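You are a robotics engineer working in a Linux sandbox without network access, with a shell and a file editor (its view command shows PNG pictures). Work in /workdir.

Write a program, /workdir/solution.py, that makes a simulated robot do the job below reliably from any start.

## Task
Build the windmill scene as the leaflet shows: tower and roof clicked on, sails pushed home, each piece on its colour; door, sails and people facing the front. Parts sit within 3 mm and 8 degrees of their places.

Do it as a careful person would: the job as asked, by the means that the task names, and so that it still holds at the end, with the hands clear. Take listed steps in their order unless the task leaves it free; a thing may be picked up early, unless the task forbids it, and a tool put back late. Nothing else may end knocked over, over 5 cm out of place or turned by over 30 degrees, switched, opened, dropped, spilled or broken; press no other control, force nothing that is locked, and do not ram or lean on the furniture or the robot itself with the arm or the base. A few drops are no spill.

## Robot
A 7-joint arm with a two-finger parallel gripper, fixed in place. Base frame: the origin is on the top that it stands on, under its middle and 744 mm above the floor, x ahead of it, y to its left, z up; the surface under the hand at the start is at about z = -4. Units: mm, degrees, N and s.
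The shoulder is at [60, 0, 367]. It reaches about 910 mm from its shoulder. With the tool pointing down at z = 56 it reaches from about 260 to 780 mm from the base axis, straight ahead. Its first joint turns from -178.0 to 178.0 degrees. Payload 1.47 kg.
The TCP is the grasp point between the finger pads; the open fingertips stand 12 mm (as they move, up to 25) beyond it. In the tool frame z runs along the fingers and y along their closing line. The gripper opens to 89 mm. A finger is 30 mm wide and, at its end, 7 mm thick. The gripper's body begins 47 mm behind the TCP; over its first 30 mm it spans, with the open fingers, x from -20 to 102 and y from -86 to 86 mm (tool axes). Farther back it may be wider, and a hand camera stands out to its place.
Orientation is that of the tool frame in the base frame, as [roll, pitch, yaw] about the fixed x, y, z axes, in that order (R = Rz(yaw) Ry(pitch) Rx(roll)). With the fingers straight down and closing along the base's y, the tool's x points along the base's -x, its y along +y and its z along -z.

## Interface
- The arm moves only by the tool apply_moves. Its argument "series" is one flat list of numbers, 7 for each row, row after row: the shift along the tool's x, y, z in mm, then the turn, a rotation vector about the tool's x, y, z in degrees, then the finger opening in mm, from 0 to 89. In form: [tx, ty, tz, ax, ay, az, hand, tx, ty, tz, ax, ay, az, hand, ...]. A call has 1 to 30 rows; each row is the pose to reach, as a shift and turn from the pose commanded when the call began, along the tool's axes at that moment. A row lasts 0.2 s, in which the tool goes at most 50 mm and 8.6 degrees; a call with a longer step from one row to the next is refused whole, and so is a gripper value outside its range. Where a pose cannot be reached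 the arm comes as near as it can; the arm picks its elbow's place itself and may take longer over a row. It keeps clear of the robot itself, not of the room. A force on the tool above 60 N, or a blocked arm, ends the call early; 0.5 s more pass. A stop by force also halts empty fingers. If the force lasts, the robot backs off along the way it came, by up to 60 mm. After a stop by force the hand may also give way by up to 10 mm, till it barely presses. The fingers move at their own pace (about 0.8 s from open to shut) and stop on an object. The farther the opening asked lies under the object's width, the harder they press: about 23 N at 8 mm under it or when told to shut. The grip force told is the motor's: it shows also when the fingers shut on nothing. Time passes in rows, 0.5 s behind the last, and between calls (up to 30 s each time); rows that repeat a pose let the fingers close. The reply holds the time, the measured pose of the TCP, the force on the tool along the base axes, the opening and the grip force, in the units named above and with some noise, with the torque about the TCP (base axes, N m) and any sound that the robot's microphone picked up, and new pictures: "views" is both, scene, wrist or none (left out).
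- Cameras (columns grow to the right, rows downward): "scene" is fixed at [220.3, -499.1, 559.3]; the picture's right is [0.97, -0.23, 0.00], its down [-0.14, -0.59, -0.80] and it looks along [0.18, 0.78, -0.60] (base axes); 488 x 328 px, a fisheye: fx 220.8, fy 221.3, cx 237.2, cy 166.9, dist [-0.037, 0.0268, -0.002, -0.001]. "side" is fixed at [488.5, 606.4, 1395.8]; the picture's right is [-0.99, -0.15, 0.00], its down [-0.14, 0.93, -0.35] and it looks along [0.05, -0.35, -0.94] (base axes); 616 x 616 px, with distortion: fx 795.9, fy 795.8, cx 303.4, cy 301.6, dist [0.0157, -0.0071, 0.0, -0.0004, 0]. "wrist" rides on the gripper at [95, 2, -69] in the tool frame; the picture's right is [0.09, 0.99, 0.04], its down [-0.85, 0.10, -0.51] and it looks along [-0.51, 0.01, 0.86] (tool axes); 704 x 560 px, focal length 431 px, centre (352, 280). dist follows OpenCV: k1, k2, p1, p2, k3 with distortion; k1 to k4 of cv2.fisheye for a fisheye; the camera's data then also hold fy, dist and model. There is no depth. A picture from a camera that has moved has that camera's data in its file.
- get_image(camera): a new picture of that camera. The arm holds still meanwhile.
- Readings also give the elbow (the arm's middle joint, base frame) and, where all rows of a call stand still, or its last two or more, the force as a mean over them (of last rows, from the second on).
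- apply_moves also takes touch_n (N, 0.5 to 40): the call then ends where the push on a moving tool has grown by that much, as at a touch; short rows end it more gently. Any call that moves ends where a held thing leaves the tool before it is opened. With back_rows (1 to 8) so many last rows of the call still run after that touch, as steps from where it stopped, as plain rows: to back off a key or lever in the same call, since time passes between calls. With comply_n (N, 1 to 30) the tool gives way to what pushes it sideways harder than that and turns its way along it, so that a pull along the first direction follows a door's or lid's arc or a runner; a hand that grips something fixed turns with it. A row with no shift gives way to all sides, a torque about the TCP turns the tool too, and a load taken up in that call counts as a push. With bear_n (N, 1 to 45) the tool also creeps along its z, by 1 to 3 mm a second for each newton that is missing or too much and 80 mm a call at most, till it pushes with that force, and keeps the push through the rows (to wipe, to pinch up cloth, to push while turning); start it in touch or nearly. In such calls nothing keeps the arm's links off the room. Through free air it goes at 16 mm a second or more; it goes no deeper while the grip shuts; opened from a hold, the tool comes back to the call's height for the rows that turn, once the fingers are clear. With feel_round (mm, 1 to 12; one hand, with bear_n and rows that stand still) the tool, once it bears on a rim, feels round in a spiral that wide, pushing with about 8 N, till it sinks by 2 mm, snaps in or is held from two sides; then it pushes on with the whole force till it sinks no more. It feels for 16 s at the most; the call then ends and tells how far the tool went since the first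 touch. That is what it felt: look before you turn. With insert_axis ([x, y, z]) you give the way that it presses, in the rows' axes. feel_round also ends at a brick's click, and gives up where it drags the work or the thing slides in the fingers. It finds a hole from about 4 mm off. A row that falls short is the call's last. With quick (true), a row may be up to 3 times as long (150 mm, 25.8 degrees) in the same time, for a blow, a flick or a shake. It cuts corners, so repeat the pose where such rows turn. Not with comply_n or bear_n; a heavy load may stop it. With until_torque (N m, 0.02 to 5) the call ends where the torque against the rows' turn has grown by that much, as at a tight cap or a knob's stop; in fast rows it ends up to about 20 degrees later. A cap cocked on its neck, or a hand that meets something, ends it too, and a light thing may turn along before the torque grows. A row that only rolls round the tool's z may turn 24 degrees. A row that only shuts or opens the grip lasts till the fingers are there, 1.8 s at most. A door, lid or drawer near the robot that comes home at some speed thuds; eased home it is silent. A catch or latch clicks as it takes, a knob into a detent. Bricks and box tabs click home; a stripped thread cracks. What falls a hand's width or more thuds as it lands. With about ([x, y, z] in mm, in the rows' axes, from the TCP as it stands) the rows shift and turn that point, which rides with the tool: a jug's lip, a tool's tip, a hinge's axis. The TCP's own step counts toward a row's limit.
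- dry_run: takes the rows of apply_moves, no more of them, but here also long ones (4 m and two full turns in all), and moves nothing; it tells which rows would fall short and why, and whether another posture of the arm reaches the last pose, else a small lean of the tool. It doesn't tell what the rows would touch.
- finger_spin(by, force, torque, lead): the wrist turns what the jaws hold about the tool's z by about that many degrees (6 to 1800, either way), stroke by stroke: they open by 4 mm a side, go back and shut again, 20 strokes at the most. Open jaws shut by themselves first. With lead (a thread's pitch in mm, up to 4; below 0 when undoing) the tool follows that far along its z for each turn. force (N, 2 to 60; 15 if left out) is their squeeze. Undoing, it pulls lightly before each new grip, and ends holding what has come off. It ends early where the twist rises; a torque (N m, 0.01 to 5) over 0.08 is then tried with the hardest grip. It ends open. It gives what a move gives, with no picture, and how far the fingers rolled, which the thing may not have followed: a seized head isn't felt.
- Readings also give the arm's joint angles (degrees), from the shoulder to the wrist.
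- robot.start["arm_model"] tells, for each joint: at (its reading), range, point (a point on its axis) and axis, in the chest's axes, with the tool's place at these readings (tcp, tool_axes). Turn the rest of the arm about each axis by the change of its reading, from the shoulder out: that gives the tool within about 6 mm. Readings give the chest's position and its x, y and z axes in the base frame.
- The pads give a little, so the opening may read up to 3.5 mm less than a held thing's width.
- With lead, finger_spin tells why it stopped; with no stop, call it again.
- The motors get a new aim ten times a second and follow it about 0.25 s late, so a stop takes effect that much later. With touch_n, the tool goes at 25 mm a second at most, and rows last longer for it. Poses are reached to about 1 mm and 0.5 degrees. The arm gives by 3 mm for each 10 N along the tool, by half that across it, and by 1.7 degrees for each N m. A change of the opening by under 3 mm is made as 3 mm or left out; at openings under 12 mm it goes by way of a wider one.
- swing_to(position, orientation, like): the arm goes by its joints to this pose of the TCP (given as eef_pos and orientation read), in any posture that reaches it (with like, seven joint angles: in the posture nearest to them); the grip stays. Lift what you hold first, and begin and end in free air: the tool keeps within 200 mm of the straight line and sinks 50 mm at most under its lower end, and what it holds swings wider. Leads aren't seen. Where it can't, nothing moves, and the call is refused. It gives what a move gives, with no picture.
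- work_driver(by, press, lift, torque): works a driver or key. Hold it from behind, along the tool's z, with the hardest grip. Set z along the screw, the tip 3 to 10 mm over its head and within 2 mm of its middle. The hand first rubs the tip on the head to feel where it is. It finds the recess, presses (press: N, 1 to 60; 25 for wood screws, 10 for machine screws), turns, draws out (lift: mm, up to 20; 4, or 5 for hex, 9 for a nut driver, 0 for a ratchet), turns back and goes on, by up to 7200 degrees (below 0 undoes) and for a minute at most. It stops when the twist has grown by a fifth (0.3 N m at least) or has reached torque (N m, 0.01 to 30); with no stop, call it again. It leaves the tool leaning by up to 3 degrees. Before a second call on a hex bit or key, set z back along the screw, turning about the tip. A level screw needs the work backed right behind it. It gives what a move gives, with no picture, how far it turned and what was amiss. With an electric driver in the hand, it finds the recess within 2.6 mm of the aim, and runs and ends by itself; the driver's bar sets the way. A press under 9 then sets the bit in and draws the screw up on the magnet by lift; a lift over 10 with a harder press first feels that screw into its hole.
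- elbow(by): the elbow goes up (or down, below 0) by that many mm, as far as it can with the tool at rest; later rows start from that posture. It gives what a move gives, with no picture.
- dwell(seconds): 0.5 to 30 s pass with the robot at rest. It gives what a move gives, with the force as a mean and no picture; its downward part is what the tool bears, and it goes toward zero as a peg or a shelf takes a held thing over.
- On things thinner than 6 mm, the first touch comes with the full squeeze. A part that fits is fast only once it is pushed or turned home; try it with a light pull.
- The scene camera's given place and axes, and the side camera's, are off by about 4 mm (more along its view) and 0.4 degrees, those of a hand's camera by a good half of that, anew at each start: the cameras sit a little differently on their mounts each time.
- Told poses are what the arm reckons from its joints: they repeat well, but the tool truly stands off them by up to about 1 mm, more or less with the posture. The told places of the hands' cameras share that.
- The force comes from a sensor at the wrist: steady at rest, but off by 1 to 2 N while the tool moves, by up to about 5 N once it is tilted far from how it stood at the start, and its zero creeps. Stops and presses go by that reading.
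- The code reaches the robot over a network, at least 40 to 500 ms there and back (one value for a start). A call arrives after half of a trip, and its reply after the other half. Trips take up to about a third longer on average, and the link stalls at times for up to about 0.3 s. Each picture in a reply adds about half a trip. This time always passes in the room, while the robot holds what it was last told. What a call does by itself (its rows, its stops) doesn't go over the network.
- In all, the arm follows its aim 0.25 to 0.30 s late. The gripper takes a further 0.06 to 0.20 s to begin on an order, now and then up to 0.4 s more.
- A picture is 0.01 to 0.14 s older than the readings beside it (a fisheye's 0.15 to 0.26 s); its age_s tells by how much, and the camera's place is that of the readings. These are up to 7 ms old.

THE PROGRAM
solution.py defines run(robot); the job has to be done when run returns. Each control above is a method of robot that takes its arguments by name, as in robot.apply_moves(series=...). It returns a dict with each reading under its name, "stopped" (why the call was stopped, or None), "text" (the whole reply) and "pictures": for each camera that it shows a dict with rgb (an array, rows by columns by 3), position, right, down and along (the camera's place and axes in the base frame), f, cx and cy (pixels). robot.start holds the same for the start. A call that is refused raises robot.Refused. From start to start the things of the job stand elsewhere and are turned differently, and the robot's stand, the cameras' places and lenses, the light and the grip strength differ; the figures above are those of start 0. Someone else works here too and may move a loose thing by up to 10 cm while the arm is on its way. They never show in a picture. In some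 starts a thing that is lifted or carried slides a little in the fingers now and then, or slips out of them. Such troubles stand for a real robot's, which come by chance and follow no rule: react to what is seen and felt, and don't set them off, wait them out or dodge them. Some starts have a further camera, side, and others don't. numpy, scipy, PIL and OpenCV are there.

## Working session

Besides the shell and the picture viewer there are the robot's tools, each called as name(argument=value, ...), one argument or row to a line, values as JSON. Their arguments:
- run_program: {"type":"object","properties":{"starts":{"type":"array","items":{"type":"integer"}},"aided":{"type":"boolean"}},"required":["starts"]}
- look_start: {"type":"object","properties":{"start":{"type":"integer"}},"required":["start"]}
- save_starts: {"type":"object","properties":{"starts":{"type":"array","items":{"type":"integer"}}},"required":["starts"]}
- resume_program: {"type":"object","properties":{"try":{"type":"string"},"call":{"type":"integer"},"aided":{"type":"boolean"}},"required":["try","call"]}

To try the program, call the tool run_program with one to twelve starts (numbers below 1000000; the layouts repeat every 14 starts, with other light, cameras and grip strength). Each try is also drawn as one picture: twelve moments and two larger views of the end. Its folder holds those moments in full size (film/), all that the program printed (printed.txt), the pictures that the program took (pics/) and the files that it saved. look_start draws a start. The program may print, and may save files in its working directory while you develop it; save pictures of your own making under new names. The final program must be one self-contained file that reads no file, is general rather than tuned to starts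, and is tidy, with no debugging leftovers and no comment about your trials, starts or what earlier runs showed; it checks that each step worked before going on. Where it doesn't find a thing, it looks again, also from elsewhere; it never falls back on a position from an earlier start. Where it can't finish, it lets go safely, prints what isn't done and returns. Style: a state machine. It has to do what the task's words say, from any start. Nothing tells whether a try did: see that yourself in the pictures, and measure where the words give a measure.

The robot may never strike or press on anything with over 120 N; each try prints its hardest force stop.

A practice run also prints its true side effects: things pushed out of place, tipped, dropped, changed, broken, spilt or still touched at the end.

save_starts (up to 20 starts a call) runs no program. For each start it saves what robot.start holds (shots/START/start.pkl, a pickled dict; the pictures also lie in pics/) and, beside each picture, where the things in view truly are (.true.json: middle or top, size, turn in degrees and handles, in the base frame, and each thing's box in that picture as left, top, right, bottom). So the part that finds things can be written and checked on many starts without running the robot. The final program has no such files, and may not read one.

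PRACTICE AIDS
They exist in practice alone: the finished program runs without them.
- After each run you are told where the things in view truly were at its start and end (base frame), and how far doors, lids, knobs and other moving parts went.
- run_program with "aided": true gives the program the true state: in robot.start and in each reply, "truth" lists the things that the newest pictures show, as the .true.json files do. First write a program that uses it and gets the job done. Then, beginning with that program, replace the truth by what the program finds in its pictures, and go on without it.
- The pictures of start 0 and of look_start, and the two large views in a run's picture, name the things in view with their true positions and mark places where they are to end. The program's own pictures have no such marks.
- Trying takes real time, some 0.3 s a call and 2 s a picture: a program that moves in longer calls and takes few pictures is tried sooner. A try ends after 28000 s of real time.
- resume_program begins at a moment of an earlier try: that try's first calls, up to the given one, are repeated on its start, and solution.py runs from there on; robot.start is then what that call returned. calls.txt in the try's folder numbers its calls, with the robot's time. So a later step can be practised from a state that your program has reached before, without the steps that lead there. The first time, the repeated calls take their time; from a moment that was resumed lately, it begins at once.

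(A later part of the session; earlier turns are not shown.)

run_program(
  starts=[23,26],
  aided=true,
)

```text
start 23: the program ran to its end; ended at 993 s after 706 calls; force stops 0; side effects: none; picture: runs/015_start23/film.png
truly, at the start (base frame, mm): plaster hill middle [486.0, 142.0, 4.0], turned -129.0 degrees; sail cross middle [708.0, 319.0, 36.0], turned -131.0 degrees; clay cypress middle [364.0, -151.0, 48.0], turned -115.0 degrees; clay cypress middle [434.0, -291.0, 48.0], turned -123.0 degrees; brown shepherd figure middle [478.0, -103.0, 28.0], turned -54.0 degrees; red drummer figure middle [299.0, 276.0, 28.0], turned -119.0 degrees; clay well middle [210.0, 119.0, 7.0], turned 48.0 degrees; clay sack middle [336.0, 138.0, 15.0], turned 158.0 degrees; white miller figure middle [418.0, 329.0, 28.0], turned 94.0 degrees; purple lavender seller figure middle [293.0, -44.0, 28.0], turned -81.0 degrees; blue water carrier figure middle [320.0, 214.0, 28.0], turned 130.0 degrees; mill tower middle [453.0, 429.0, 20.0], turned 175.0 degrees; mill roof middle [589.0, 353.0, 27.0], turned -34.0 degrees; leaflet middle [714.0, 3.0, 115.0], turned -130.0 degrees
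truly, at the end (base frame, mm): plaster hill middle [239.0, -386.0, 4.0], turned -81.0 degrees; sail cross middle [236.0, -321.0, 143.0], turned -86.0 degrees; clay cypress middle [105.0, -79.0, 5.0], turned 125.0 degrees; clay cypress middle [567.0, -322.0, 5.0], turned -42.0 degrees; brown shepherd figure middle [577.0, -264.0, 4.0], turned -80.0 degrees; red drummer figure middle [299.0, 276.0, 28.0], turned -119.0 degrees; clay well middle [210.0, 119.0, 7.0], turned 48.0 degrees; clay sack middle [336.0, 138.0, 15.0], turned 158.0 degrees; white miller figure middle [418.0, 329.0, 28.0], turned 94.0 degrees; purple lavender seller figure middle [293.0, -44.0, 28.0], turned -81.0 degrees; blue water carrier figure middle [320.0, 214.0, 28.0], turned 130.0 degrees; mill tower middle [264.0, -318.0, 67.0], turned -81.0 degrees; mill roof middle [264.0, -318.0, 155.0], turned -86.0 degrees; leaflet middle [727.0, -14.0, 115.0], turned -129.0 degrees

start 26: the program ran to its end; ended at 461 s after 268 calls; force stops 0; side effects: none; picture: runs/015_start26/film.png
truly, at the start (base frame, mm): plaster hill middle [359.0, 396.0, 4.0], turned -95.0 degrees; sail cross middle [432.0, 713.0, 35.0], turned -29.0 degrees; clay cypress middle [419.0, 52.0, 47.0], turned -73.0 degrees; clay cypress middle [435.0, 97.0, 47.0], turned -85.0 degrees; brown shepherd figure middle [553.0, 96.0, 27.0], turned -178.0 degrees; red drummer figure middle [294.0, 53.0, 27.0], turned -157.0 degrees; clay well middle [377.0, -21.0, 7.0], turned -29.0 degrees; clay sack middle [359.0, 139.0, 15.0], turned -128.0 degrees; white miller figure middle [257.0, 24.0, 27.0], turned -127.0 degrees; purple lavender seller figure middle [406.0, 191.0, 27.0], turned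 -159.0 degrees; blue water carrier figure middle [470.0, 362.0, 27.0], turned 96.0 degrees; mill tower middle [179.0, 386.0, 19.0], turned 27.0 degrees; mill roof middle [194.0, 497.0, 26.0], turned -38.0 degrees; leaflet middle [619.0, 391.0, 132.0], turned -95.0 degrees
truly, at the end (base frame, mm): plaster hill middle [359.0, 396.0, 4.0], turned -95.0 degrees; sail cross middle [432.0, 713.0, 35.0], turned -29.0 degrees; clay cypress middle [419.0, 52.0, 47.0], turned -73.0 degrees; clay cypress middle [435.0, 97.0, 47.0], turned -85.0 degrees; brown shepherd figure middle [553.0, 96.0, 27.0], turned -178.0 degrees; red drummer figure middle [294.0, 53.0, 27.0], turned -157.0 degrees; clay well middle [377.0, -21.0, 7.0], turned -29.0 degrees; clay sack middle [359.0, 139.0, 15.0], turned -128.0 degrees; white miller figure middle [257.0, 24.0, 27.0], turned -127.0 degrees; purple lavender seller figure middle [406.0, 191.0, 27.0], turned -159.0 degrees; blue water carrier figure middle [470.0, 362.0, 27.0], turned 96.0 degrees; mill tower middle [150.0, 350.0, 53.0], turned 18.0 degrees; mill roof middle [194.0, 497.0, 26.0], turned -38.0 degrees
```

```bash
cd /workdir; head -230 runs/015_start23/log.txt | cut -c1-170 | grep -v "^  pic"
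```

```text
== MAP None call 0 t 0 cpu 1
    posture [ 25.6  -1.7 -20.2 110.   -0.7  71.4 150.6] [  5.   -1.5  -0.  109.8   0.   71.7 150. ]
    posture [-33.6  -1.5 -21.  109.8  -0.5  71.7 150.5] [-55.   -1.5  -0.  109.8   0.   71.7 150. ]
    posture [-88.6  -1.7 -26.3 109.8  -0.7  71.9 150.4] [-115.    -1.5   -0.   109.8    0.    71.7  150. ]
   hill 0.74 scale 1.730 [486.4 142.2  -5.6] -128.8 fix [-0.1 -0.4 -7.1] [-0.   0.1 -0.2]
   search tower 12 True [0.73, 0.6, 0.17, 0.15, 0.64] [449.9 428.8  23.4]  ERR [-0.5 -0.4  3.4] yaw 89.7 tilt 90.8/91
   search roof 12 True [0.77, 0.45, 0.41, 0.3] [589.  353.5  37.9]  ERR [0.  0.5 2.9] yaw -118.1 tilt 0.0/0
   search sails 12 True [0.62, 0.32, 0.2, 0.17] [708.2 319.8  62.8]  ERR [0.2 1.  2.5] yaw 0.1 tilt 0.4/0
   search left cypress 12 True [0.81, 0.77, 0.22, 0.14] [ 434.6 -290.4   46. ]  ERR [0.6 0.6 2.7] yaw 0.0 tilt 0.0/0
   search right cypress 12 True [0.77, 0.14, 0.24, 0.16] [ 364.2 -150.4   46.2]  ERR [0.2 0.6 2.9] yaw 0.0 tilt 0.0/0
   search drummer 12 True [0.65, 0.17, 0.17] [299.8 275.2  32.5]  ERR [-1.2  0.2  2.8] yaw 4.1 tilt 0.0/0
   search shepherd 12 True [0.69, 0.31, 0.23, 0.29] [ 479.3 -101.    33. ]  ERR [-0.3  0.8  3.2] yaw 0.7 tilt 0.0/0
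   search sack 12 True [0.56, 0.28, 0.09, 0.12] [335.9 138.4  17.4]  ERR [-0.1  0.4  3.2] yaw 0.0 tilt 0.0/0
   search well 12 True [0.65, 0.44, 0.37, 0.31] [210.2 118.8  10.1]  ERR [ 0.2 -0.2  2.6] yaw 0.0 tilt 0.0/0
   search water carrier 12 True [0.63, 0.22, 0.05] [318.2 213.3  32.5]  ERR [-0.4  0.5  2.8] yaw 0.3 tilt 0.0/0
   search lavender seller 12 True [0.66, 0.23, 0.19, 0.22] [295.1 -43.3  32.4]  ERR [0.3 1.8 2.7] yaw -41.4 tilt 0.0/0
   search miller 12 True [0.65, 0.1, 0.11, 0.12] [415.8 329.5  32.7]  ERR [-0.4  0.7  3. ] yaw 1.7 tilt 0.0/0
   hill 0.64 scale 1.744 [486.3 142.4  -6.8] -128.5 fix [-0.7  1.2 -8.1] [ 0.2  0.4 -0.3]
== INSPECT tower call 41 t 38 cpu 8
   search tower 2 True [0.72, 0.26, 0.31, 0.2, 0.72, 0.33] [449.9 429.2  21.2]  ERR [-0.5 -0.   1.2] yaw 85.0 tilt 91.3/91
== PICK tower call 51 t 46 cpu 9
   grip cost 3.0 pitch 60 aside 13 h 38 spin 15 [ 88.   36.8 -34.4 117.8 -27.4  20.6  90.1]
   confirm_place tower 1 q 0.80 [-1.6 -0.4  0. ] [ 0.  0. -0.]  ERR [-2.1 -0.4  1.2] yaw 85.0 tilt 91.3/91
    61 apply_moves [-39.8  -2.3  65.9   0.1   0.    0.   69.6] at [426.4, 432.0, 31.8] F [0.2, 0.3, 0.5] w 70.0  
   gripped 56.3 24.4 of 57.6
== PARK tower call 67 t 59 cpu 10
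   measure_load tower 1 q 0.82 [1.2 0.  0.3] [-0.2 -0.1 -0.4]  ERR [-2.3 -0.3  2.4] yaw 101.8 tilt 91.7/91
    76 apply_moves [10.5 -0.   5.9 -0.  -0.  -0.   0. ] at [277.0, 389.8, 88.2] F [-0.5, 0.2, -0.7] w 56.3  
    77 apply_moves [17.4 -0.1  9.8 -0.  -0.  -0.   0. ] at [277.3, 390.2, 81.2] F [-0.5, 0.1, 0.5] w 56.3 stopped in row 9: the force on the tool changed by as much as wa
== INSPECT tower call 79 t 73 cpu 10
   search tower 2 True [0.66, 0.58, 0.24, 0.18, 0.61] [287.3 397.1  59.6]  ERR [0.3 0.1 2. ] yaw 0.2 tilt 0.0/0
   find_front tower 2 q 0.66 [-0. -0.  0.] [ 0.  0. -0.]  ERR [0.3 0.1 2. ] yaw 0.1 tilt 0.0/0
== PICK tower call 89 t 80 cpu 11
   grip cost 1.0 pitch -0 aside -0 h 38 spin 180 [ 60.3  11.9  -0.  130.8  -0.   37.3  24.1]
   confirm_place tower 1 q 0.68 [-0.5 -0.3  0. ] [ 0. -0.  0.]  ERR [-0.2 -0.2  2. ] yaw 0.1 tilt 0.0/0
    98 apply_moves [-0.4  0.1 76.4 -0.3  0.   0.2 69.6] at [286.6, 396.7, 80.3] F [0.1, -0.2, 0.4] w 70.0  
   gripped 56.3 24.8 of 57.6
== SEAT tower call 102 t 90 cpu 11
   measure_load tower 1 q 0.45 [-0.  -0.1  1.5] [-0.  -0.   0.1]  ERR [-0.6  0.1  2.7] yaw 0.3 tilt 0.3/0
   refit hill 1 q 0.73 [ 0.7  0.8 -0.4] [-0.   0.  -0.1]  ERR [ 0.5 -0.6  2.4] yaw 0.4 tilt 0.0/0
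    107 apply_moves [-0.5  0.4 65.2  0.2 -0.1 -0.   0. ] at [553.2, 169.2, 116.9] F [0.27, -0.16, -1.15] w 56.3  
    108 apply_moves [ 0.1  0.8  0.2 -0.4  0.1  0.5  0. ] at [555.0, 168.5, 117.3] F [0.16, -0.26, -0.78] w 56.3  
    109 apply_moves [-0.4 -1.   0.6  0.1  0.3 -0.   0. ] at [553.7, 168.7, 116.4] F [0.09, -0.19, -0.84] w 56.3  
   measure_load tower 1 q 0.44 [-0.   0.2 -0. ] [-0. -0.  0.]  ERR [-0.   0.2  3.2] yaw 0.3 tilt 0.5/0
   refit hill 2 q 0.64 [ 0.3 -0.2 -0. ] [-0.  0.  0.]  ERR [ 0.2 -0.8  2.4] yaw 0.4 tilt 0.0/0
    111 apply_moves [-0.1  0.   9.6  0.3 -0.2 -0.1  0. ] at [553.5, 168.8, 106.6] F [0.3, -0.27, -0.85] w 56.3  
    112 apply_moves [-0.   0.3 -0.2 -0.2 -0.3 -0.1  0. ] at [553.4, 168.6, 107.3] F [0.09, -0.38, -0.75] w 56.3  
    113 apply_moves [ 0.2  0.2  0.5  0.1  0.4 -0.1  0. ] at [554.4, 168.4, 106.7] F [0.19, -0.23, -0.66] w 56.3  
    114 apply_moves [-0. -0. 21.  0. -0.  0.  0.] at [554.0, 168.4, 103.4] F [0.0, -0.4, -1.0] w 56.3 stopped in row 6: the force on the tool changed by as much as was as
   measure_load tower 1 q 0.44 [-0.6 -0.1  0. ] [-0.  -0.3 -0. ]  ERR [-1.  -0.5  2.4] yaw 0.3 tilt 0.8/0
   refit hill 2 q 0.57 [ 0.3 -0.2  0.2] [-0.  0.  0.]  ERR [-0.2 -0.9  2.5] yaw 0.4 tilt 0.0/0
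    116 apply_moves [ 0.  0. -4.  0. -0.  0.  0.] at [553.9, 168.5, 106.8] F [0.2, -0.3, -1.0] w 56.3  
    117 apply_moves [ 0.3 -0.5 -0.7 -0.2 -0.6 -0.1  0. ] at [554.0, 169.1, 107.9] F [0.11, -0.29, -0.76] w 56.3  
    118 apply_moves [-0.2 -0.2  0.4  0.1  0.1 -0.1  0. ] at [553.6, 169.1, 107.4] F [0.08, -0.26, -0.91] w 56.3  
    119 apply_moves [ 0.2 -0.1 21.   0.   0.  -0.   0. ] at [553.4, 168.8, 94.1] F [0.0, -0.4, 0.2] w 56.3 stopped in row 13: the force on the tool changed by as much as 
    120 apply_moves [-0.  0.  0. -0.  0. -0.  0.] at [553.4, 168.8, 94.1] F [-0.06, -0.38, 0.2] w 56.3  
    121 apply_moves [-0. -0.  0. -0.  0. -0.  0.] at [553.4, 168.8, 94.1] F [-0.02, -0.37, 0.25] w 56.3  
    122 apply_moves [-0.   0.   0.  -0.   0.  -0.  69.6] at [553.4, 168.8, 94.0] F [0.09, -0.31, 0.38] w 69.5  
    123 apply_moves [ -0.1   0.1 -88.5  -0.    0.5  -0.   69.6] at [554.0, 169.8, 182.7] F [0.1, -0.1, 0.2] w 69.5  
== CHECK tower call 123 t 114 cpu 12
   refit hill 2 q 0.59 [-0.7 -0.5 -0.1] [ 0.  0. -0.]  ERR [-0.1 -0.1  2.4] yaw 0.4 tilt 0.0/0
   measure_seated tower 2 q 0.49 [-0.5 -0.1 -0.3] [-0.3  0.1 -0.1]  ERR [-0.4  0.3  2.1] yaw 0.2 tilt 0.2/0
   SITS tower True [0.1 0.1 2.3] [-0.2  0.1 -0.3]
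== PRESS tower call 129 t 118 cpu 12
    130 apply_moves [-0.  -0.   0.   0.   0.   0.  38.4] at [595.7, 232.8, 164.9] F [0.38, -0.22, 0.33] w 38.1  
   refit hill 1 q 0.49 [-0.9  1.  -0.3] [-0.  0. -0.]  ERR [ 1.2 -0.1  2.2] yaw 0.4 tilt 0.0/0
   refit tower 1 q 0.50 [0.9 0.  0.4] [0.  0.  0.3]  ERR [ 0.4 -0.2  2.2] yaw 0.5 tilt 0.0/0
    133 apply_moves [ 0.2  0.1 38.4 -0.1  0.   0.  38.4] at [553.7, 169.9, 169.3] F [0.39, -0.24, 0.12] w 38.1  
    134 apply_moves [-0.4 -0.1 -1.  -0.2  0.1 -0.1 38.4] at [553.6, 169.7, 170.7] F [0.12, -0.2, 0.59] w 38.1  
    135 apply_moves [-0.2 -0.1  0.4  0.2 -0.3 -0.1 38.4] at [553.4, 169.3, 170.7] F [0.05, -0.25, 0.42] w 38.1  
    136 apply_moves [ 0.1 -0.  24.  -0.   0.  -0.  38.4] at [553.5, 169.6, 156.2] F [0.1, -0.3, 1.0] w 38.1 stopped in row 15: the force on the tool changed by as much as
    137 apply_moves [-0.   0.   2.  -0.   0.  -0.  38.4] at [553.8, 169.9, 156.1] F [-0.7, -0.5, 4.1] w 38.1  
    138 apply_moves [-0.1 -0.1  2.  -0.   0.  -0.  38.4] at [553.9, 169.9, 156.0] F [-1.3, -0.8, 7.2] w 38.5  
    139 apply_moves [-0.1 -0.3  2.  -0.   0.  -0.  38.4] at [554.3, 169.9, 156.1] F [-2.3, -1.2, 10.4] w 38.7  
    140 apply_moves [-0.3 -0.4  2.  -0.   0.  -0.  38.4] at [554.7, 169.8, 156.0] F [-2.9, -1.1, 13.5] w 38.7  
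    141 apply_moves [-0.3 -0.6  2.  -0.   0.  -0.  38.4] at [554.6, 169.6, 156.0] F [-3.0, -0.9, 15.3] w 39.2  
    142 apply_moves [-0.2 -0.6  2.  -0.   0.  -0.  38.4] at [554.6, 170.1, 155.9] F [-3.0, -1.2, 18.0] w 39.2  
    143 apply_moves [-0.3 -0.6  2.  -0.   0.  -0.  38.4] at [552.7, 169.5, 155.4] F [-5.9, -1.3, 22.3] w 33.7  snap
    144 apply_moves [  1.4   2.8 -66.1   0.1   0.2   0.1  38.4] at [553.4, 169.5, 207.9] F [0.0, -0.3, 0.5] w 38.7  
== CHECK tower call 144 t 133 cpu 13
   refit hill 2 q 0.56 [ 0.8 -0.6 -0.3] [ 0.  -0.   0.1]  ERR [ 0.3 -0.3  1.9] yaw 0.5 tilt 0.0/0
   measure_seated tower 2 q 0.48 [-0.4 -0.1 -1.7] [-0.2  0.1 -0.5]  ERR [-0.4 -0.1  2.2] yaw 0.1 tilt 0.2/0
   SITS tower True [0.5 0.1 1. ] [-0.2  0.1 -0.4]
== INSPECT roof call 150 t 138 cpu 13
   search roof 2 True [0.68, 0.27, 0.21, 0.24, 0.62] [588.  353.4  36.6]  ERR [-1.   0.4  1.6] yaw -24.6 tilt 0.0/0
   find_front roof 3 q 0.68 [ 0.9  0.5 -0. ] [-0.  -0.  -2.5]  ERR [-0.   0.4  1.6] yaw 0.9 tilt 0.0/0
== PICK roof call 162 t 147 cpu 14
   grip cost 1.0 pitch -0 aside -0 h 11 spin 120 [ 33.7  46.3  -0.   83.9  -0.   49.7 -53.1]
   confirm_place roof 1 q 0.79 [ 0.3 -0.   0. ] [-0. -0.  0.]  ERR [0.3 0.4 1.6] yaw 0.9 tilt 0.0/0
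    171 apply_moves [-0.   0.2 77.1  0.4 -0.1  0.  73. ] at [589.8, 353.4, 32.4] F [0.2, -0.3, 0.8] w 72.8  
   gripped 60.1 24.5 of 61.0
== SEAT roof call 177 t 160 cpu 15
   measure_load roof 1 q 0.52 [-0.   0.1  2.1] [ 0.  -2.5  0. ]  ERR [0.3 0.5 3.7] yaw 0.4 tilt 2.5/0
   refit hill 1 q 0.73 [1.1 0.1 0.3] [ 0.  -0.  -0.2]  ERR [-0.4 -1.3  2.2] yaw 0.3 tilt 0.0/0
   refit tower 1 q 0.47 [-0.4 -0.4 -0.1] [ 0. -0.  0.]  ERR [-1.1 -0.5  2.4] yaw -0.1 tilt 0.0/0
    181 apply_moves [ 0.1 -0.2 67.5  0.2 -2.4  0.1  0. ] at [553.7, 168.6, 184.5] F [0.34, -0.1, -0.24] w 60.1  
    182 apply_moves [ 0.3  0.3 -0.3  0.  -0.1  0.1  0. ] at [553.8, 168.6, 184.7] F [0.16, -0.23, -0.06] w 60.1  
    183 apply_moves [ 0.2  0.3 -0.1  0.  -0.1  0.1  0. ] at [554.4, 167.9, 185.5] F [0.23, -0.26, -0.06] w 60.1  
   measure_load roof 1 q 0.52 [-0.  0.  0.] [-0.   0.5  0. ]  ERR [ 0.9 -0.1  3.9] yaw 1.0 tilt 0.3/2
   refit hill 2 q 0.64 [-0.4  0.1 -0.3] [ 0.  -0.   0.1]  ERR [-0.  -1.1  1.9] yaw 0.4 tilt 0.0/0
   refit tower 2 q 0.48 [0.3 0.  0.3] [ 0. -0. -0.]  ERR [-0.9 -0.4  2.4] yaw -0.0 tilt 0.0/0
    185 apply_moves [-0.  -0.3 10.7 -0.   0.5 -0.4  0. ] at [554.0, 168.3, 174.2] F [0.13, -0.25, 0.1] w 60.1  
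    186 apply_moves [-0.1 -0.  -0.6 -0.3  0.2  0.2  0. ] at [553.9, 169.0, 175.2] F [0.27, -0.34, 0.01] w 60.1  
    187 apply_moves [ 0.1  0.7  0.4 -0.  -0.1 -0.4  0. ] at [553.5, 167.2, 174.8] F [0.14, -0.3, -0.09] w 60.1  
    188 apply_moves [ 0.8 -0.  19.5  0.   0.  -0.   0. ] at [554.5, 168.4, 166.9] F [1.7, 0.4, -0.6] w 60.1 stopped in row 9: the force on the tool changed by as much as 
   measure_load roof 1 q 0.47 [ 0.4  0.  -0. ] [ 0.   2.2 -0.1]  ERR [1.1 0.3 6.4] yaw 0.5 tilt 1.9/2
   refit hill 2 q 0.59 [-0.6  0.1  0.4] [ 0. -0.  0.]  ERR [ 0.4 -0.7  2.3] yaw 0.4 tilt 0.0/0
   refit tower 2 q 0.51 [0.1 0.3 0.1] [ 0. -0.  0.]  ERR [-0.3 -0.3  3. ] yaw -0.0 tilt 0.0/0
    190 apply_moves [-0.3  0.  -7.9  0.   0.  -0.   0. ] at [553.6, 168.0, 176.4] F [0.2, -0.5, -0.1] w 60.1  
    191 apply_moves [ 0.  -0.6  4.   0.1  2.1  0.   0. ] at [553.5, 168.9, 172.3] F [0.25, -0.26, 0.02] w 60.1  
    192 apply_moves [ 0.1  0.3 -0.1  0.1  0.1  0.   0. ] at [554.2, 168.1, 171.8] F [0.25, -0.22, -0.04] w 60.1  
    193 apply_moves [-0.8 -0.4 -0.6  0.1  0.2  0.   0. ] at [553.1, 168.6, 172.6] F [0.17, -0.24, -0.04] w 60.1  
    194 apply_moves [-0.1  0.1 19.5  0.   0.   0.   0. ] at [553.3, 168.5, 162.5] F [0.5, 0.0, 0.8] w 60.1 stopped in row 11: the force on the tool changed by as much as 
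   measure_load roof 1 q 0.41 [ 1.8  0.3 -0. ] [ 0.   0.5 -0. ]  ERR [ 2.9 -0.5  9.8] yaw 0.4 tilt 0.3/1
   measure_load roof 1 q 0.70 [ 5.5 -0.1  8. ] [-0.1  4.2  0.1]  ERR [-1.2 -0.2  3.2] yaw 0.5 tilt 2.1/1
   refit hill 2 q 0.59 [ 0.1 -0.  -0.1] [ 0. -0. -0.]  ERR [ 0.3 -0.7  2.2] yaw 0.4 tilt 0.0/0
   refit tower 2 q 0.52 [-0.  -0.1 -0. ] [ 0.  -0.   0.1]  ERR [-0.4 -0.3  2.9] yaw 0.1 tilt 0.0/0
    196 apply_moves [ 0.  -0.  -9.9  0.   0.   0.   0. ] at [552.7, 168.3, 172.3] F [0.6, -0.3, -0.2] w 60.1  
    197 apply_moves [ 2.9 -0.5 -3.4 -0.1 -2.   0.1  0. ] at [555.6, 168.5, 175.9] F [0.12, -0.21, -0.02] w 60.1  
    198 apply_moves [ 0.6  0.  19.5 -0.   0.  -0.   0. ] at [555.7, 168.6, 170.2] F [-0.3, -0.4, 0.8] w 60.1 stopped in row 7: the force on the tool changed by as much as
    199 apply_moves [-0.2 -0.  -5.5 -0.   0.  -0.   0. ] at [556.1, 169.3, 176.1] F [0.2, -0.3, -0.1] w 60.1  
    200 apply_moves [-0.9  2.1  0.4  0.2  0.   0.1  0. ] at [554.9, 166.8, 175.4] F [0.27, -0.45, -0.14] w 60.1  
    201 apply_moves [-0.2 -0.6 -0.3  0.2  0.   0.1  0. ] at [554.4, 167.0, 175.7] F [0.18, -0.3, 0.03] w 60.1  
    202 apply_moves [ 0.4 -0.5 -0.1 -0.6  0.  -0.4  0. ] at [555.0, 167.7, 175.5] F [0.32, -0.4, -0.1] w 60.1  
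    203 apply_moves [ 0.6 -0.1 19.5 -0.  -0.  -0.   0. ] at [555.3, 168.1, 169.9] F [0.2, -0.4, 0.0] w 60.1 stopped in row 8: the force on the tool changed by as much as 
    204 apply_moves [-0.2  0.  -5.8 -0.  -0.  -0.   0. ] at [554.9, 167.9, 176.4] F [0.3, -0.4, -0.2] w 60.1  
    205 apply_moves [1.2 0.5 0.6 0.2 0.  0.1 0. ] at [555.6, 167.0, 175.7] F [0.22, -0.33, 0.0] w 60.1  
    206 apply_moves [ 0.4 -0.3 -0.1  0.2  0.   0.1  0. ] at [556.7, 167.6, 175.4] F [0.24, -0.39, -0.02] w 60.1  
    207 apply_moves [-0.6  0.5 -0.3  0.2  0.   0.1  0. ] at [555.4, 167.1, 176.1] F [0.15, -0.35, -0.08] w 60.1  
    208 apply_moves [ 0.5  0.1 19.5 -0.  -0.  -0.   0. ] at [555.7, 167.4, 170.8] F [-0.2, 0.3, 0.4] w 60.1 stopped in row 7: the force on the tool changed by as much as 
    209 apply_moves [-0.1 -0.  -4.9 -0.  -0.  -0.   0. ] at [556.2, 166.4, 175.9] F [-0.1, -0.2, -0.1] w 60.1  
    210 apply_moves [ 0.3 -1.8  0.1 -0.2 -0.4  0.1  0. ] at [556.3, 168.5, 175.7] F [0.3, -0.5, -0.17] w 60.1  
    211 apply_moves [ 0.5  0.3 -0.1  0.1  0.  -0.4  0. ] at [556.8, 168.0, 175.4] F [0.28, -0.43, -0.3] w 60.1  
    212 apply_moves [-0.  -0.1 -0.3 -0.2  0.4  0.1  0. ] at [556.7, 168.2, 176.3] F [0.09, -0.3, -0.28] w 60.1  
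    213 apply_moves [ 0.5 -0.  19.5  0.  -0.   0.   0. ] at [557.2, 168.4, 171.7] F [-0.2, -0.5, 0.5] w 60.1 stopped in row 6: the force on the tool changed by as much as
    214 apply_moves [-0.1  0.  -4.1  0.  -0.   0.   0. ] at [556.9, 168.5, 175.6] F [0.2, -0.3, -0.1] w 60.1  
    215 apply_moves [-0.7 -0.7 -0.1  0.2  0.   0.1  0. ] at [556.6, 169.3, 176.1] F [0.19, -0.29, -0.17] w 60.1  
    216 apply_moves [-0.2  0.1  0.4 -0.2 -0.3  0.1  0. ] at [556.5, 169.3, 175.7] F [0.14, -0.47, -0.06] w 60.1  
    217 apply_moves [ 0.5 -0.  19.5  0.   0.  -0.   0. ] at [556.3, 169.3, 171.2] F [-0.3, -0.4, 0.8] w 60.1 stopped in row 6: the force on the tool changed by as much as
    218 apply_moves [-0.1  0.  -4.5  0.   0.  -0.   0. ] at [556.1, 169.0, 175.9] F [0.1, -0.3, -0.2] w 60.1  
    219 apply_moves [-1.  -0.3  0.2  0.1  0.  -0.4  0. ] at [555.6, 170.1, 175.5] F [0.22, -0.39, -0.12] w 60.1  
    220 apply_moves [-0.3  0.7 -0.2  0.2  0.   0.1  0. ] at [555.1, 168.5, 175.3] F [0.33, -0.3, -0.15] w 60.1  
    221 apply_moves [-0.1 -0.9 -0.4 -0.2 -0.3  0.1  0. ] at [554.7, 169.4, 176.2] F [0.27, -0.26, -0.11] w 60.1  
    222 apply_moves [ 0.6 -0.  19.5 -0.  -0.   0.   0. ] at [555.0, 168.9, 162.4] F [-0.5, -0.8, 1.1] w 60.1 stopped in row 15: the force on the tool changed by as much a
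    223 apply_moves [-0.1  0.1  0.  -0.  -0.   0.   0. ] at [554.6, 169.2, 162.3] F [0.34, -1.84, 0.63] w 60.1  
    224 apply_moves [ 0.1  0.3 -0.  -0.  -0.   0.   0. ] at [554.6, 169.1, 162.4] F [0.32, -1.71, 0.65] w 60.1  
    225 apply_moves [ 0.  0.  0. -0. -0.  0. 73.] at [554.6, 169.1, 162.3] F [0.2, -0.52, 0.52] w 72.8  
    226 apply_moves [ -3.4   1.  -89.8   0.1   1.6  -0.1  73. ] at [553.5, 168.8, 251.8] F [0.4, -0.9, 0.3] w 72.8  
== CHECK roof call 226 t 204 cpu 16
   refit hill 2 q 0.53 [-0.3 -0.7 -1. ] [ 0.  0. -0.]  ERR [ 0.  -0.   1.2] yaw 0.4 tilt 0.0/0
   refit tower 2 q 0.43 [ 0.1  0.3 -1.2] [-0.   0.   0.1]  ERR [-0.5  0.1  0.7] yaw 0.2 tilt 0.0/0
   measure_seated roof 2 q 0.66 [-0.4  1.2  0.8] [-0.3  0.4 -0. ]  ERR [-0.3  0.2  2.4] yaw 0.6 tilt 0.3/0
   SITS roof True [-0.1  0.2  1.9] [-0.3  0.2  0.2]
== PRESS roof call 231 t 208 cpu 16
    232 apply_moves [ 0.  -0.   0.   0.   0.   0.  20.1] at [578.3, 204.1, 237.5] F [0.49, -0.36, 0.45] w 20.5  
   refit hill 1 q 0.49 [-0.7  1.   0.2] [-0.  0.  0.]  ERR [ 1.3 -0.1  1.5] yaw 0.4 tilt 0.0/0
   refit tower 1 q 0.30 [-0.1 -0.7  0. ] [ 0.  0. -0.]  ERR [0.2 0.7 0.9] yaw 0.2 tilt 0.0/0
   refit roof 1 q 0.73 [ 1.1  0.4 -0.5] [-0.  0. -0.]  ERR [-0.  -0.2  2.1] yaw 0.6 tilt 0.0/0
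    235 apply_moves [ 0.  -0.1 38.3  0.1 -0.2 -0.  20.1] at [553.3, 169.2, 220.4] F [0.32, -0.32, 0.45] w 20.5  
    236 apply_moves [ 0.3  0.2  0.1 -0.2  0.3 -0.  20.1] at [553.8, 169.7, 220.0] F [0.2, -0.3, 0.66] w 20.5  
    237 apply_moves [-0.4 -0.  -0.3  0.1 -0.2 -0.  20.1] at [553.8, 169.7, 220.0] F [0.18, -0.33, 0.6] w 20.5  
    238 apply_moves [ 0.   0.  24.   0.   0.   0.  20.1] at [553.4, 169.4, 205.0] F [-0.1, -0.5, 1.2] w 20.5 stopped in row 16: the force on the tool changed by as much a
    239 apply_moves [-0.  -0.   2.   0.   0.   0.  20.1] at [553.8, 169.5, 204.8] F [-0.9, -1.0, 3.8] w 20.5  
    240 apply_moves [-0.2 -0.1  2.   0.   0.   0.  20.1] at [554.3, 169.2, 204.9] F [-1.0, -0.7, 6.6] w 20.9  
    241 apply_moves [-0.2 -0.2  2.   0.   0.   0.  20.1] at [554.6, 169.2, 204.8] F [-1.8, -1.0, 8.5] w 20.9  
    242 apply_moves [-0.3 -0.3  2.   0.   0.   0.  20.1] at [554.6, 169.2, 204.7] F [-2.2, -0.8, 11.3] w 20.9  
    243 apply_moves [-0.3 -0.4  2.   0.   0.   0.  20.1] at [554.9, 170.4, 204.0] F [-2.0, -1.0, 13.0] w 20.9  
    244 apply_moves [-0.3 -0.3  2.   0.   0.   0.  20.1] at [553.8, 170.1, 197.8] F [-0.1, 0.3, 7.9] w 29.9  snap
    245 apply_moves [  1.2   1.3 -65.3  -0.    0.1   0.   20.1] at [552.0, 169.3, 241.5] F [0.0, -0.2, 0.5] w 20.5 stopped in row 3: the held thing left the tool; the com
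    246 apply_moves [  0.6   1.5 -16.8  -0.1   0.3   0.2  20.1] at [553.6, 169.3, 258.4] F [0.0, -0.4, 0.6] w 20.5  
== CHECK roof call 246 t 220 cpu 16
   refit hill 2 q 0.53 [ 1.5 -2.  -0.1] [ 0.   0.  -0.1]  ERR [-0.3 -0.   1.4] yaw 0.4 tilt 0.0/0
   refit tower 2 q 0.44 [ 0.2  0.9 -0.2] [-0.  0.  0.]  ERR [0.3 0.9 0.7] yaw 0.2 tilt 0.0/0
   measure_seated roof 2 q 0.65 [-0.7 -0.4 -0.6] [-0.2  0.  -4.9]  ERR [0.3 0.7 2.3] yaw 0.6 tilt 0.2/0
   SITS roof False [0.2 0.1 0.9] [-0.2  0.  -4.7]
== INSPECT sails call 251 t 224 cpu 17
   search sails 2 True [0.48, 0.22, 0.22, 0.19, 0.49] [707.7 318.8  62.3]  ERR [-0.3 -0.2  1.8] yaw 0.5 tilt 0.2/0
== PICK sails call 258 t 229 cpu 18
   grip cost 1.1 pitch -8 aside -2 h 32 spin -60 [28.9 57.4 -2.1 57.2 -3.8 59.4 40. ]
   confirm_place sails 1 q 0.60 [-1.  -0.6 -0. ] [-0. -0. -0.]  ERR [-1.4 -0.8  1.8] yaw 0.5 tilt 0.2/0
    266 apply_moves [-10.4  -0.2  75.1   0.   -0.   -0.   31.9] at [705.5, 318.6, 81.3] F [0.2, -0.4, 0.7] w 32.3  
   gripped 18.7 24.5 of 19.9
```

View /workdir/runs/015_start23/film.png

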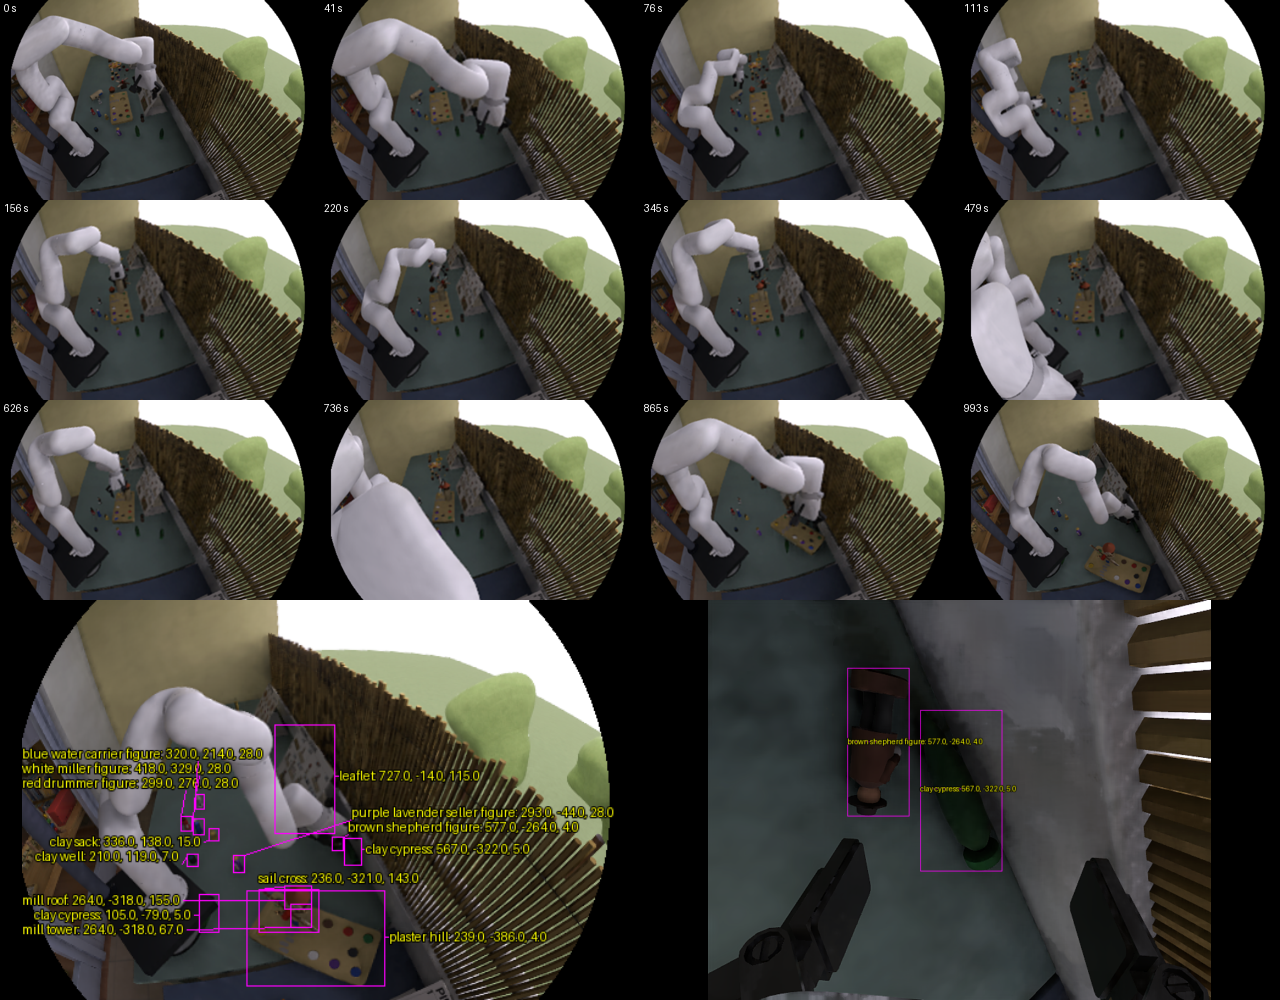

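```bash
cd /workdir; tail -n +231 runs/015_start23/log.txt | grep  "^==\|SETB\|SITS\|LOST\|grip\|CRASH\|route\|posture" | cut -c1-170 | head -70; tail -12 runs/015_start23/log.txt | cut -c1-200; echo; grep -v "^  pic\|search\|posture" runs/015_start26/log.txt | cut -c1-170 | head -30
```

```text
== SEAT sails call 270 t 240 cpu 18
== CHECK sails call 292 t 265 cpu 19
   LOST sails check
SETBACK check: the sails is not in its place
== RECOVER sails call 301 t 272 cpu 20
== SEARCH sails call 301 t 272 cpu 20
    posture [ 35.3  -1.5 -19.7 109.8  -0.6  71.8 150.3] [ 15.2  -1.5  -0.  109.8   0.   71.7 150. ]
    posture [-26.3  -2.  -18.5 110.3  -0.3  71.4 150.2] [-44.8  -1.5  -0.  109.8   0.   71.7 150. ]
    posture [-82.2  -1.6 -22.4 109.9  -0.6  71.8 150.4] [-104.8   -1.5   -0.   109.8    0.    71.7  150. ]
== SEARCH sails call 339 t 307 cpu 22
    posture [ 23.1  -1.6 -18.3 110.   -0.3  71.8 150.5] [  4.6  -1.5  -0.  109.8   0.   71.7 150. ]
    posture [-35.9  -1.7 -19.4 110.   -0.4  71.7 150.3] [-55.4  -1.5  -0.  109.8   0.   71.7 150. ]
    posture [-92.3  -1.9 -22.6 110.2  -0.9  71.4 150.7] [-115.4   -1.5   -0.   109.8    0.    71.7  150. ]
    posture [ 26.3   3.1  11.2 136.9 -53.   42.4  53.7] [ 42.2   3.   -4.6 137.1 -52.1  42.   53.3]
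== SEARCH sails call 383 t 346 cpu 26
    posture [ 31.5  -1.7 -16.2 110.   -0.4  71.8 150.5] [ 15.1  -1.5  -0.  109.8   0.   71.7 150. ]
    posture [-25.2  -1.7 -19.5 109.9  -0.4  71.7 150.2] [-44.9  -1.5  -0.  109.8   0.   71.7 150. ]
    posture [-85.   -2.  -19.6 110.4  -0.7  71.4 150.4] [-104.9   -1.5   -0.   109.8    0.    71.7  150. ]
== SEARCH sails call 425 t 382 cpu 29
    posture [ 41.9  -1.5 -16.5 109.8  -0.5  71.8 150.4] [ 25.   -1.5  -0.  109.8   0.   71.7 150. ]
    posture [-16.5  -1.6 -18.5 109.8  -0.5  71.7 150.2] [-35.   -1.5  -0.  109.8   0.   71.7 150. ]
    posture [-74.2  -1.6 -20.4 109.9  -0.5  71.7 150.6] [-95.   -1.5  -0.  109.8   0.   71.7 150. ]
    posture [-89.2   2.1  10.6 117.8  -1.3  61.8 139.6] [-74.2   2.1  -4.6 117.8  -0.4  61.9 138.9]
== SEARCH sails call 470 t 421 cpu 32
    posture [ 71.6  -1.6  12.5 110.    0.3  71.7 149.7] [ 84.4  -1.5  -0.  109.8   0.   71.7 150. ]
    posture [ 38.2  -1.4 -13.6 109.7  -0.4  71.8 150.2] [ 24.4  -1.5  -0.  109.8   0.   71.7 150. ]
    posture [ 21.4  -1.9 -26.7 110.1  -0.6  71.5 150.3] [ -5.6  -1.5  -0.  109.8   0.   71.7 150. ]
    posture [ 13.1  -2.  -33.3 110.   -0.8  71.6 150.4] [ -7.1  -1.7 -13.4 110.   -0.3  71.6 150.1]
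    posture [-42.8  -1.8 -22.7 110.1  -0.6  71.6 150.4] [-65.6  -1.5  -0.  109.8   0.   71.7 150. ]
    posture [-101.7   -1.6  -23.4  109.8   -0.7   71.8  150.5] [-125.6   -1.5   -0.   109.8    0.    71.7  150. ]
== SEARCH sails call 516 t 459 cpu 35
    posture [ 42.5  -1.6 -15.2 109.9  -0.2  71.9 150.2] [ 27.1  -1.5  -0.  109.8   0.   71.7 150. ]
    posture [-17.7  -1.7 -14.9 110.   -0.4  71.4 150.3] [-32.9  -1.5  -0.  109.8   0.   71.7 150. ]
    posture [-69.8  -1.8 -23.  110.   -0.4  71.9 150.4] [-92.9  -1.5  -0.  109.8   0.   71.7 150. ]
    posture [-85.8   2.1   8.6 117.8  -1.1  61.8 139.7] [-71.4   2.1  -5.9 117.8  -0.4  61.7 139.1]
== SEARCH sails call 561 t 494 cpu 37
    posture [ 34.9  -1.5 -19.1 109.8  -0.3  71.8 150.1] [ 15.8  -1.5  -0.  109.8   0.   71.7 150. ]
    posture [-27.   -1.7 -16.8 110.1  -0.6  71.3 150.6] [-44.2  -1.5  -0.  109.8   0.   71.7 150. ]
    posture [-81.9  -1.8 -21.9 110.1  -0.6  71.5 150.5] [-104.2   -1.5   -0.   109.8    0.    71.7  150. ]
== INSPECT left cypress call 603 t 528 cpu 40
   LOST left cypress inspect
== SEARCH left cypress call 611 t 538 cpu 41
    posture [ 31.7  -1.7 -18.5 110.   -0.5  71.6 150.2] [ 12.9  -1.5  -0.  109.8   0.   71.7 150. ]
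    posture [-27.8  -1.7 -19.  109.9  -0.3  71.7 150.3] [-47.1  -1.5  -0.  109.8   0.   71.7 150. ]
    posture [-83.9  -1.7 -22.5 110.   -0.7  71.7 150.6] [-107.1   -1.5   -0.   109.8    0.    71.7  150. ]
   LOST right cypress watch
   LOST shepherd watch
== INSPECT left cypress call 679 t 596 cpu 48
   no route
   no route
== PICK left cypress call 684 t 600 cpu 49
   grip none
   grip none
SETBACK pick: there is no room to grip the left cypress
== RECOVER left cypress call 684 t 611 cpu 60
== INSPECT left cypress call 684 t 611 cpu 60
   no route
   no route
== PICK left cypress call 688 t 618 cpu 61
   grip none
   grip none
SETBACK pick: there is no room to grip the left cypress
== RECOVER left cypress call 688 t 629 cpu 72
== INSPECT left cypress call 688 t 629 cpu 72
== PICK left cypress call 696 t 638 cpu 72
   grip none
   grip none
SETBACK pick: there is no room to grip the left cypress
== RECOVER left cypress call 696 t 647 cpu 81
== INSPECT left cypress call 696 t 647 cpu 81
  File "solution.py", line 843, in blobs
    share[self.zone] = sum(plan_of(views, ground[self.zone] + height * Z, paint) for paint in part.kind.paints)
                       ~~~^^^^^^^^^^^^^^^^^^^^^^^^^^^^^^^^^^^^^^^^^^^^^^^^^^^^^^^^^^^^^^^^^^^^^^^^^^^^^^^^^^^^^
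  File "solution.py", line 843, in <genexpr>
    share[self.zone] = sum(plan_of(views, ground[self.zone] + height * Z, paint) for paint in part.kind.paints)
                           ~~~~~~~^^^^^^^^^^^^^^^^^^^^^^^^^^^^^^^^^^^^^^^^^^^^^^
  File "solution.py", line 751, in plan_of
    seen, like = tally(views, points, paint)
    ^^^^^^^^^^
TypeError: cannot unpack non-iterable int object

END calls [706, 200] t 670 cpu 95

== MAP None call 0 t 0 cpu 1
   hill 0.80 scale 1.667 [358.9 396.5  -7. ] -95.5 fix [ 1.7  0.9 -0.5] [ 0.3 -0.1 -0.1]
   hill 0.67 scale 1.672 [359.2 396.4  -9.1] -95.3 fix [ 0.6 -0.1  0.5] [ 0.4  0.1 -0.3]
== INSPECT tower call 43 t 45 cpu 8
== PICK tower call 51 t 51 cpu 8
   grip cost 3.3 pitch 60 aside 13 h 38 spin 135 [  51.1   29.1   10.9  115.7   15.3   61.6 -155.6]
   confirm_place tower 1 q 0.80 [-0.1 -0.1  0. ] [ 0. -0.  0.]  ERR [ 0.1 -0.5 -0.6] yaw 90.7 tilt 91.1/91
    60 apply_moves [-39.5  -1.5  65.4  -0.2   0.3   0.   67.2] at [201.0, 396.1, 30.7] F [-0.3, -0.4, -1.0] w 67.0  
   gripped 54.4 27.8 of 55.2
== PARK tower call 66 t 68 cpu 10
   measure_load tower 1 q 0.71 [-4.8  0.  -1. ] [-0.3  1.9  0.3]  ERR [-0.5  0.2 -0.5] yaw -146.3 tilt 89.3/89
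    74 apply_moves [10.2  0.   6.3 -0.   0.   0.   0. ] at [68.2, 490.0, 86.1] F [0.3, -0.5, -3.9] w 54.0  
    75 apply_moves [17.   0.  10.5 -0.   0.   0.   0. ] at [67.2, 490.3, 78.4] F [0.0, -0.3, -1.5] w 54.0 stopped in row 9: the force on the tool changed by as much as wa
== INSPECT tower call 77 t 83 cpu 11
== PICK tower call 102 t 106 cpu 12
   grip cost 1.0 pitch 8 aside 2 h 38 spin 0 [ 86.   19.4   2.7 119.3   6.1  47.5  37.7]
   no route
SETBACK pick: there is no clear way for the arm
== RECOVER tower call 103 t 108 cpu 12
== INSPECT tower call 103 t 108 cpu 12
   no route
   no route
   no route
== PICK tower call 133 t 136 cpu 14
   grip cost 1.4 pitch -8 aside -2 h 38 spin -60 [  86.    19.4    2.7  119.4    6.    47.3 -142.3]
   confirm_place tower 1 q 0.53 [ 0.1 -0.1  0. ] [-0.  0.  0.]  ERR [-0.1  0.4 -0.1] yaw -112.4 tilt 0.0/0
    142 apply_moves [-9.8 -0.5 75.4 -0.1 -0.1  0.1 67.2] at [55.1, 481.0, 76.8] F [0.0, -0.3, -0.2] w 67.7  
   gripped 54.0 27.3 of 55.2
== PARK tower call 148 t 151 cpu 15
   measure_load tower 1 q 0.47 [1.  0.1 0.1] [-0.  -0.1 -1.3]  ERR [-0.5  0.1 -0.2] yaw -113.6 tilt 0.1/0
```

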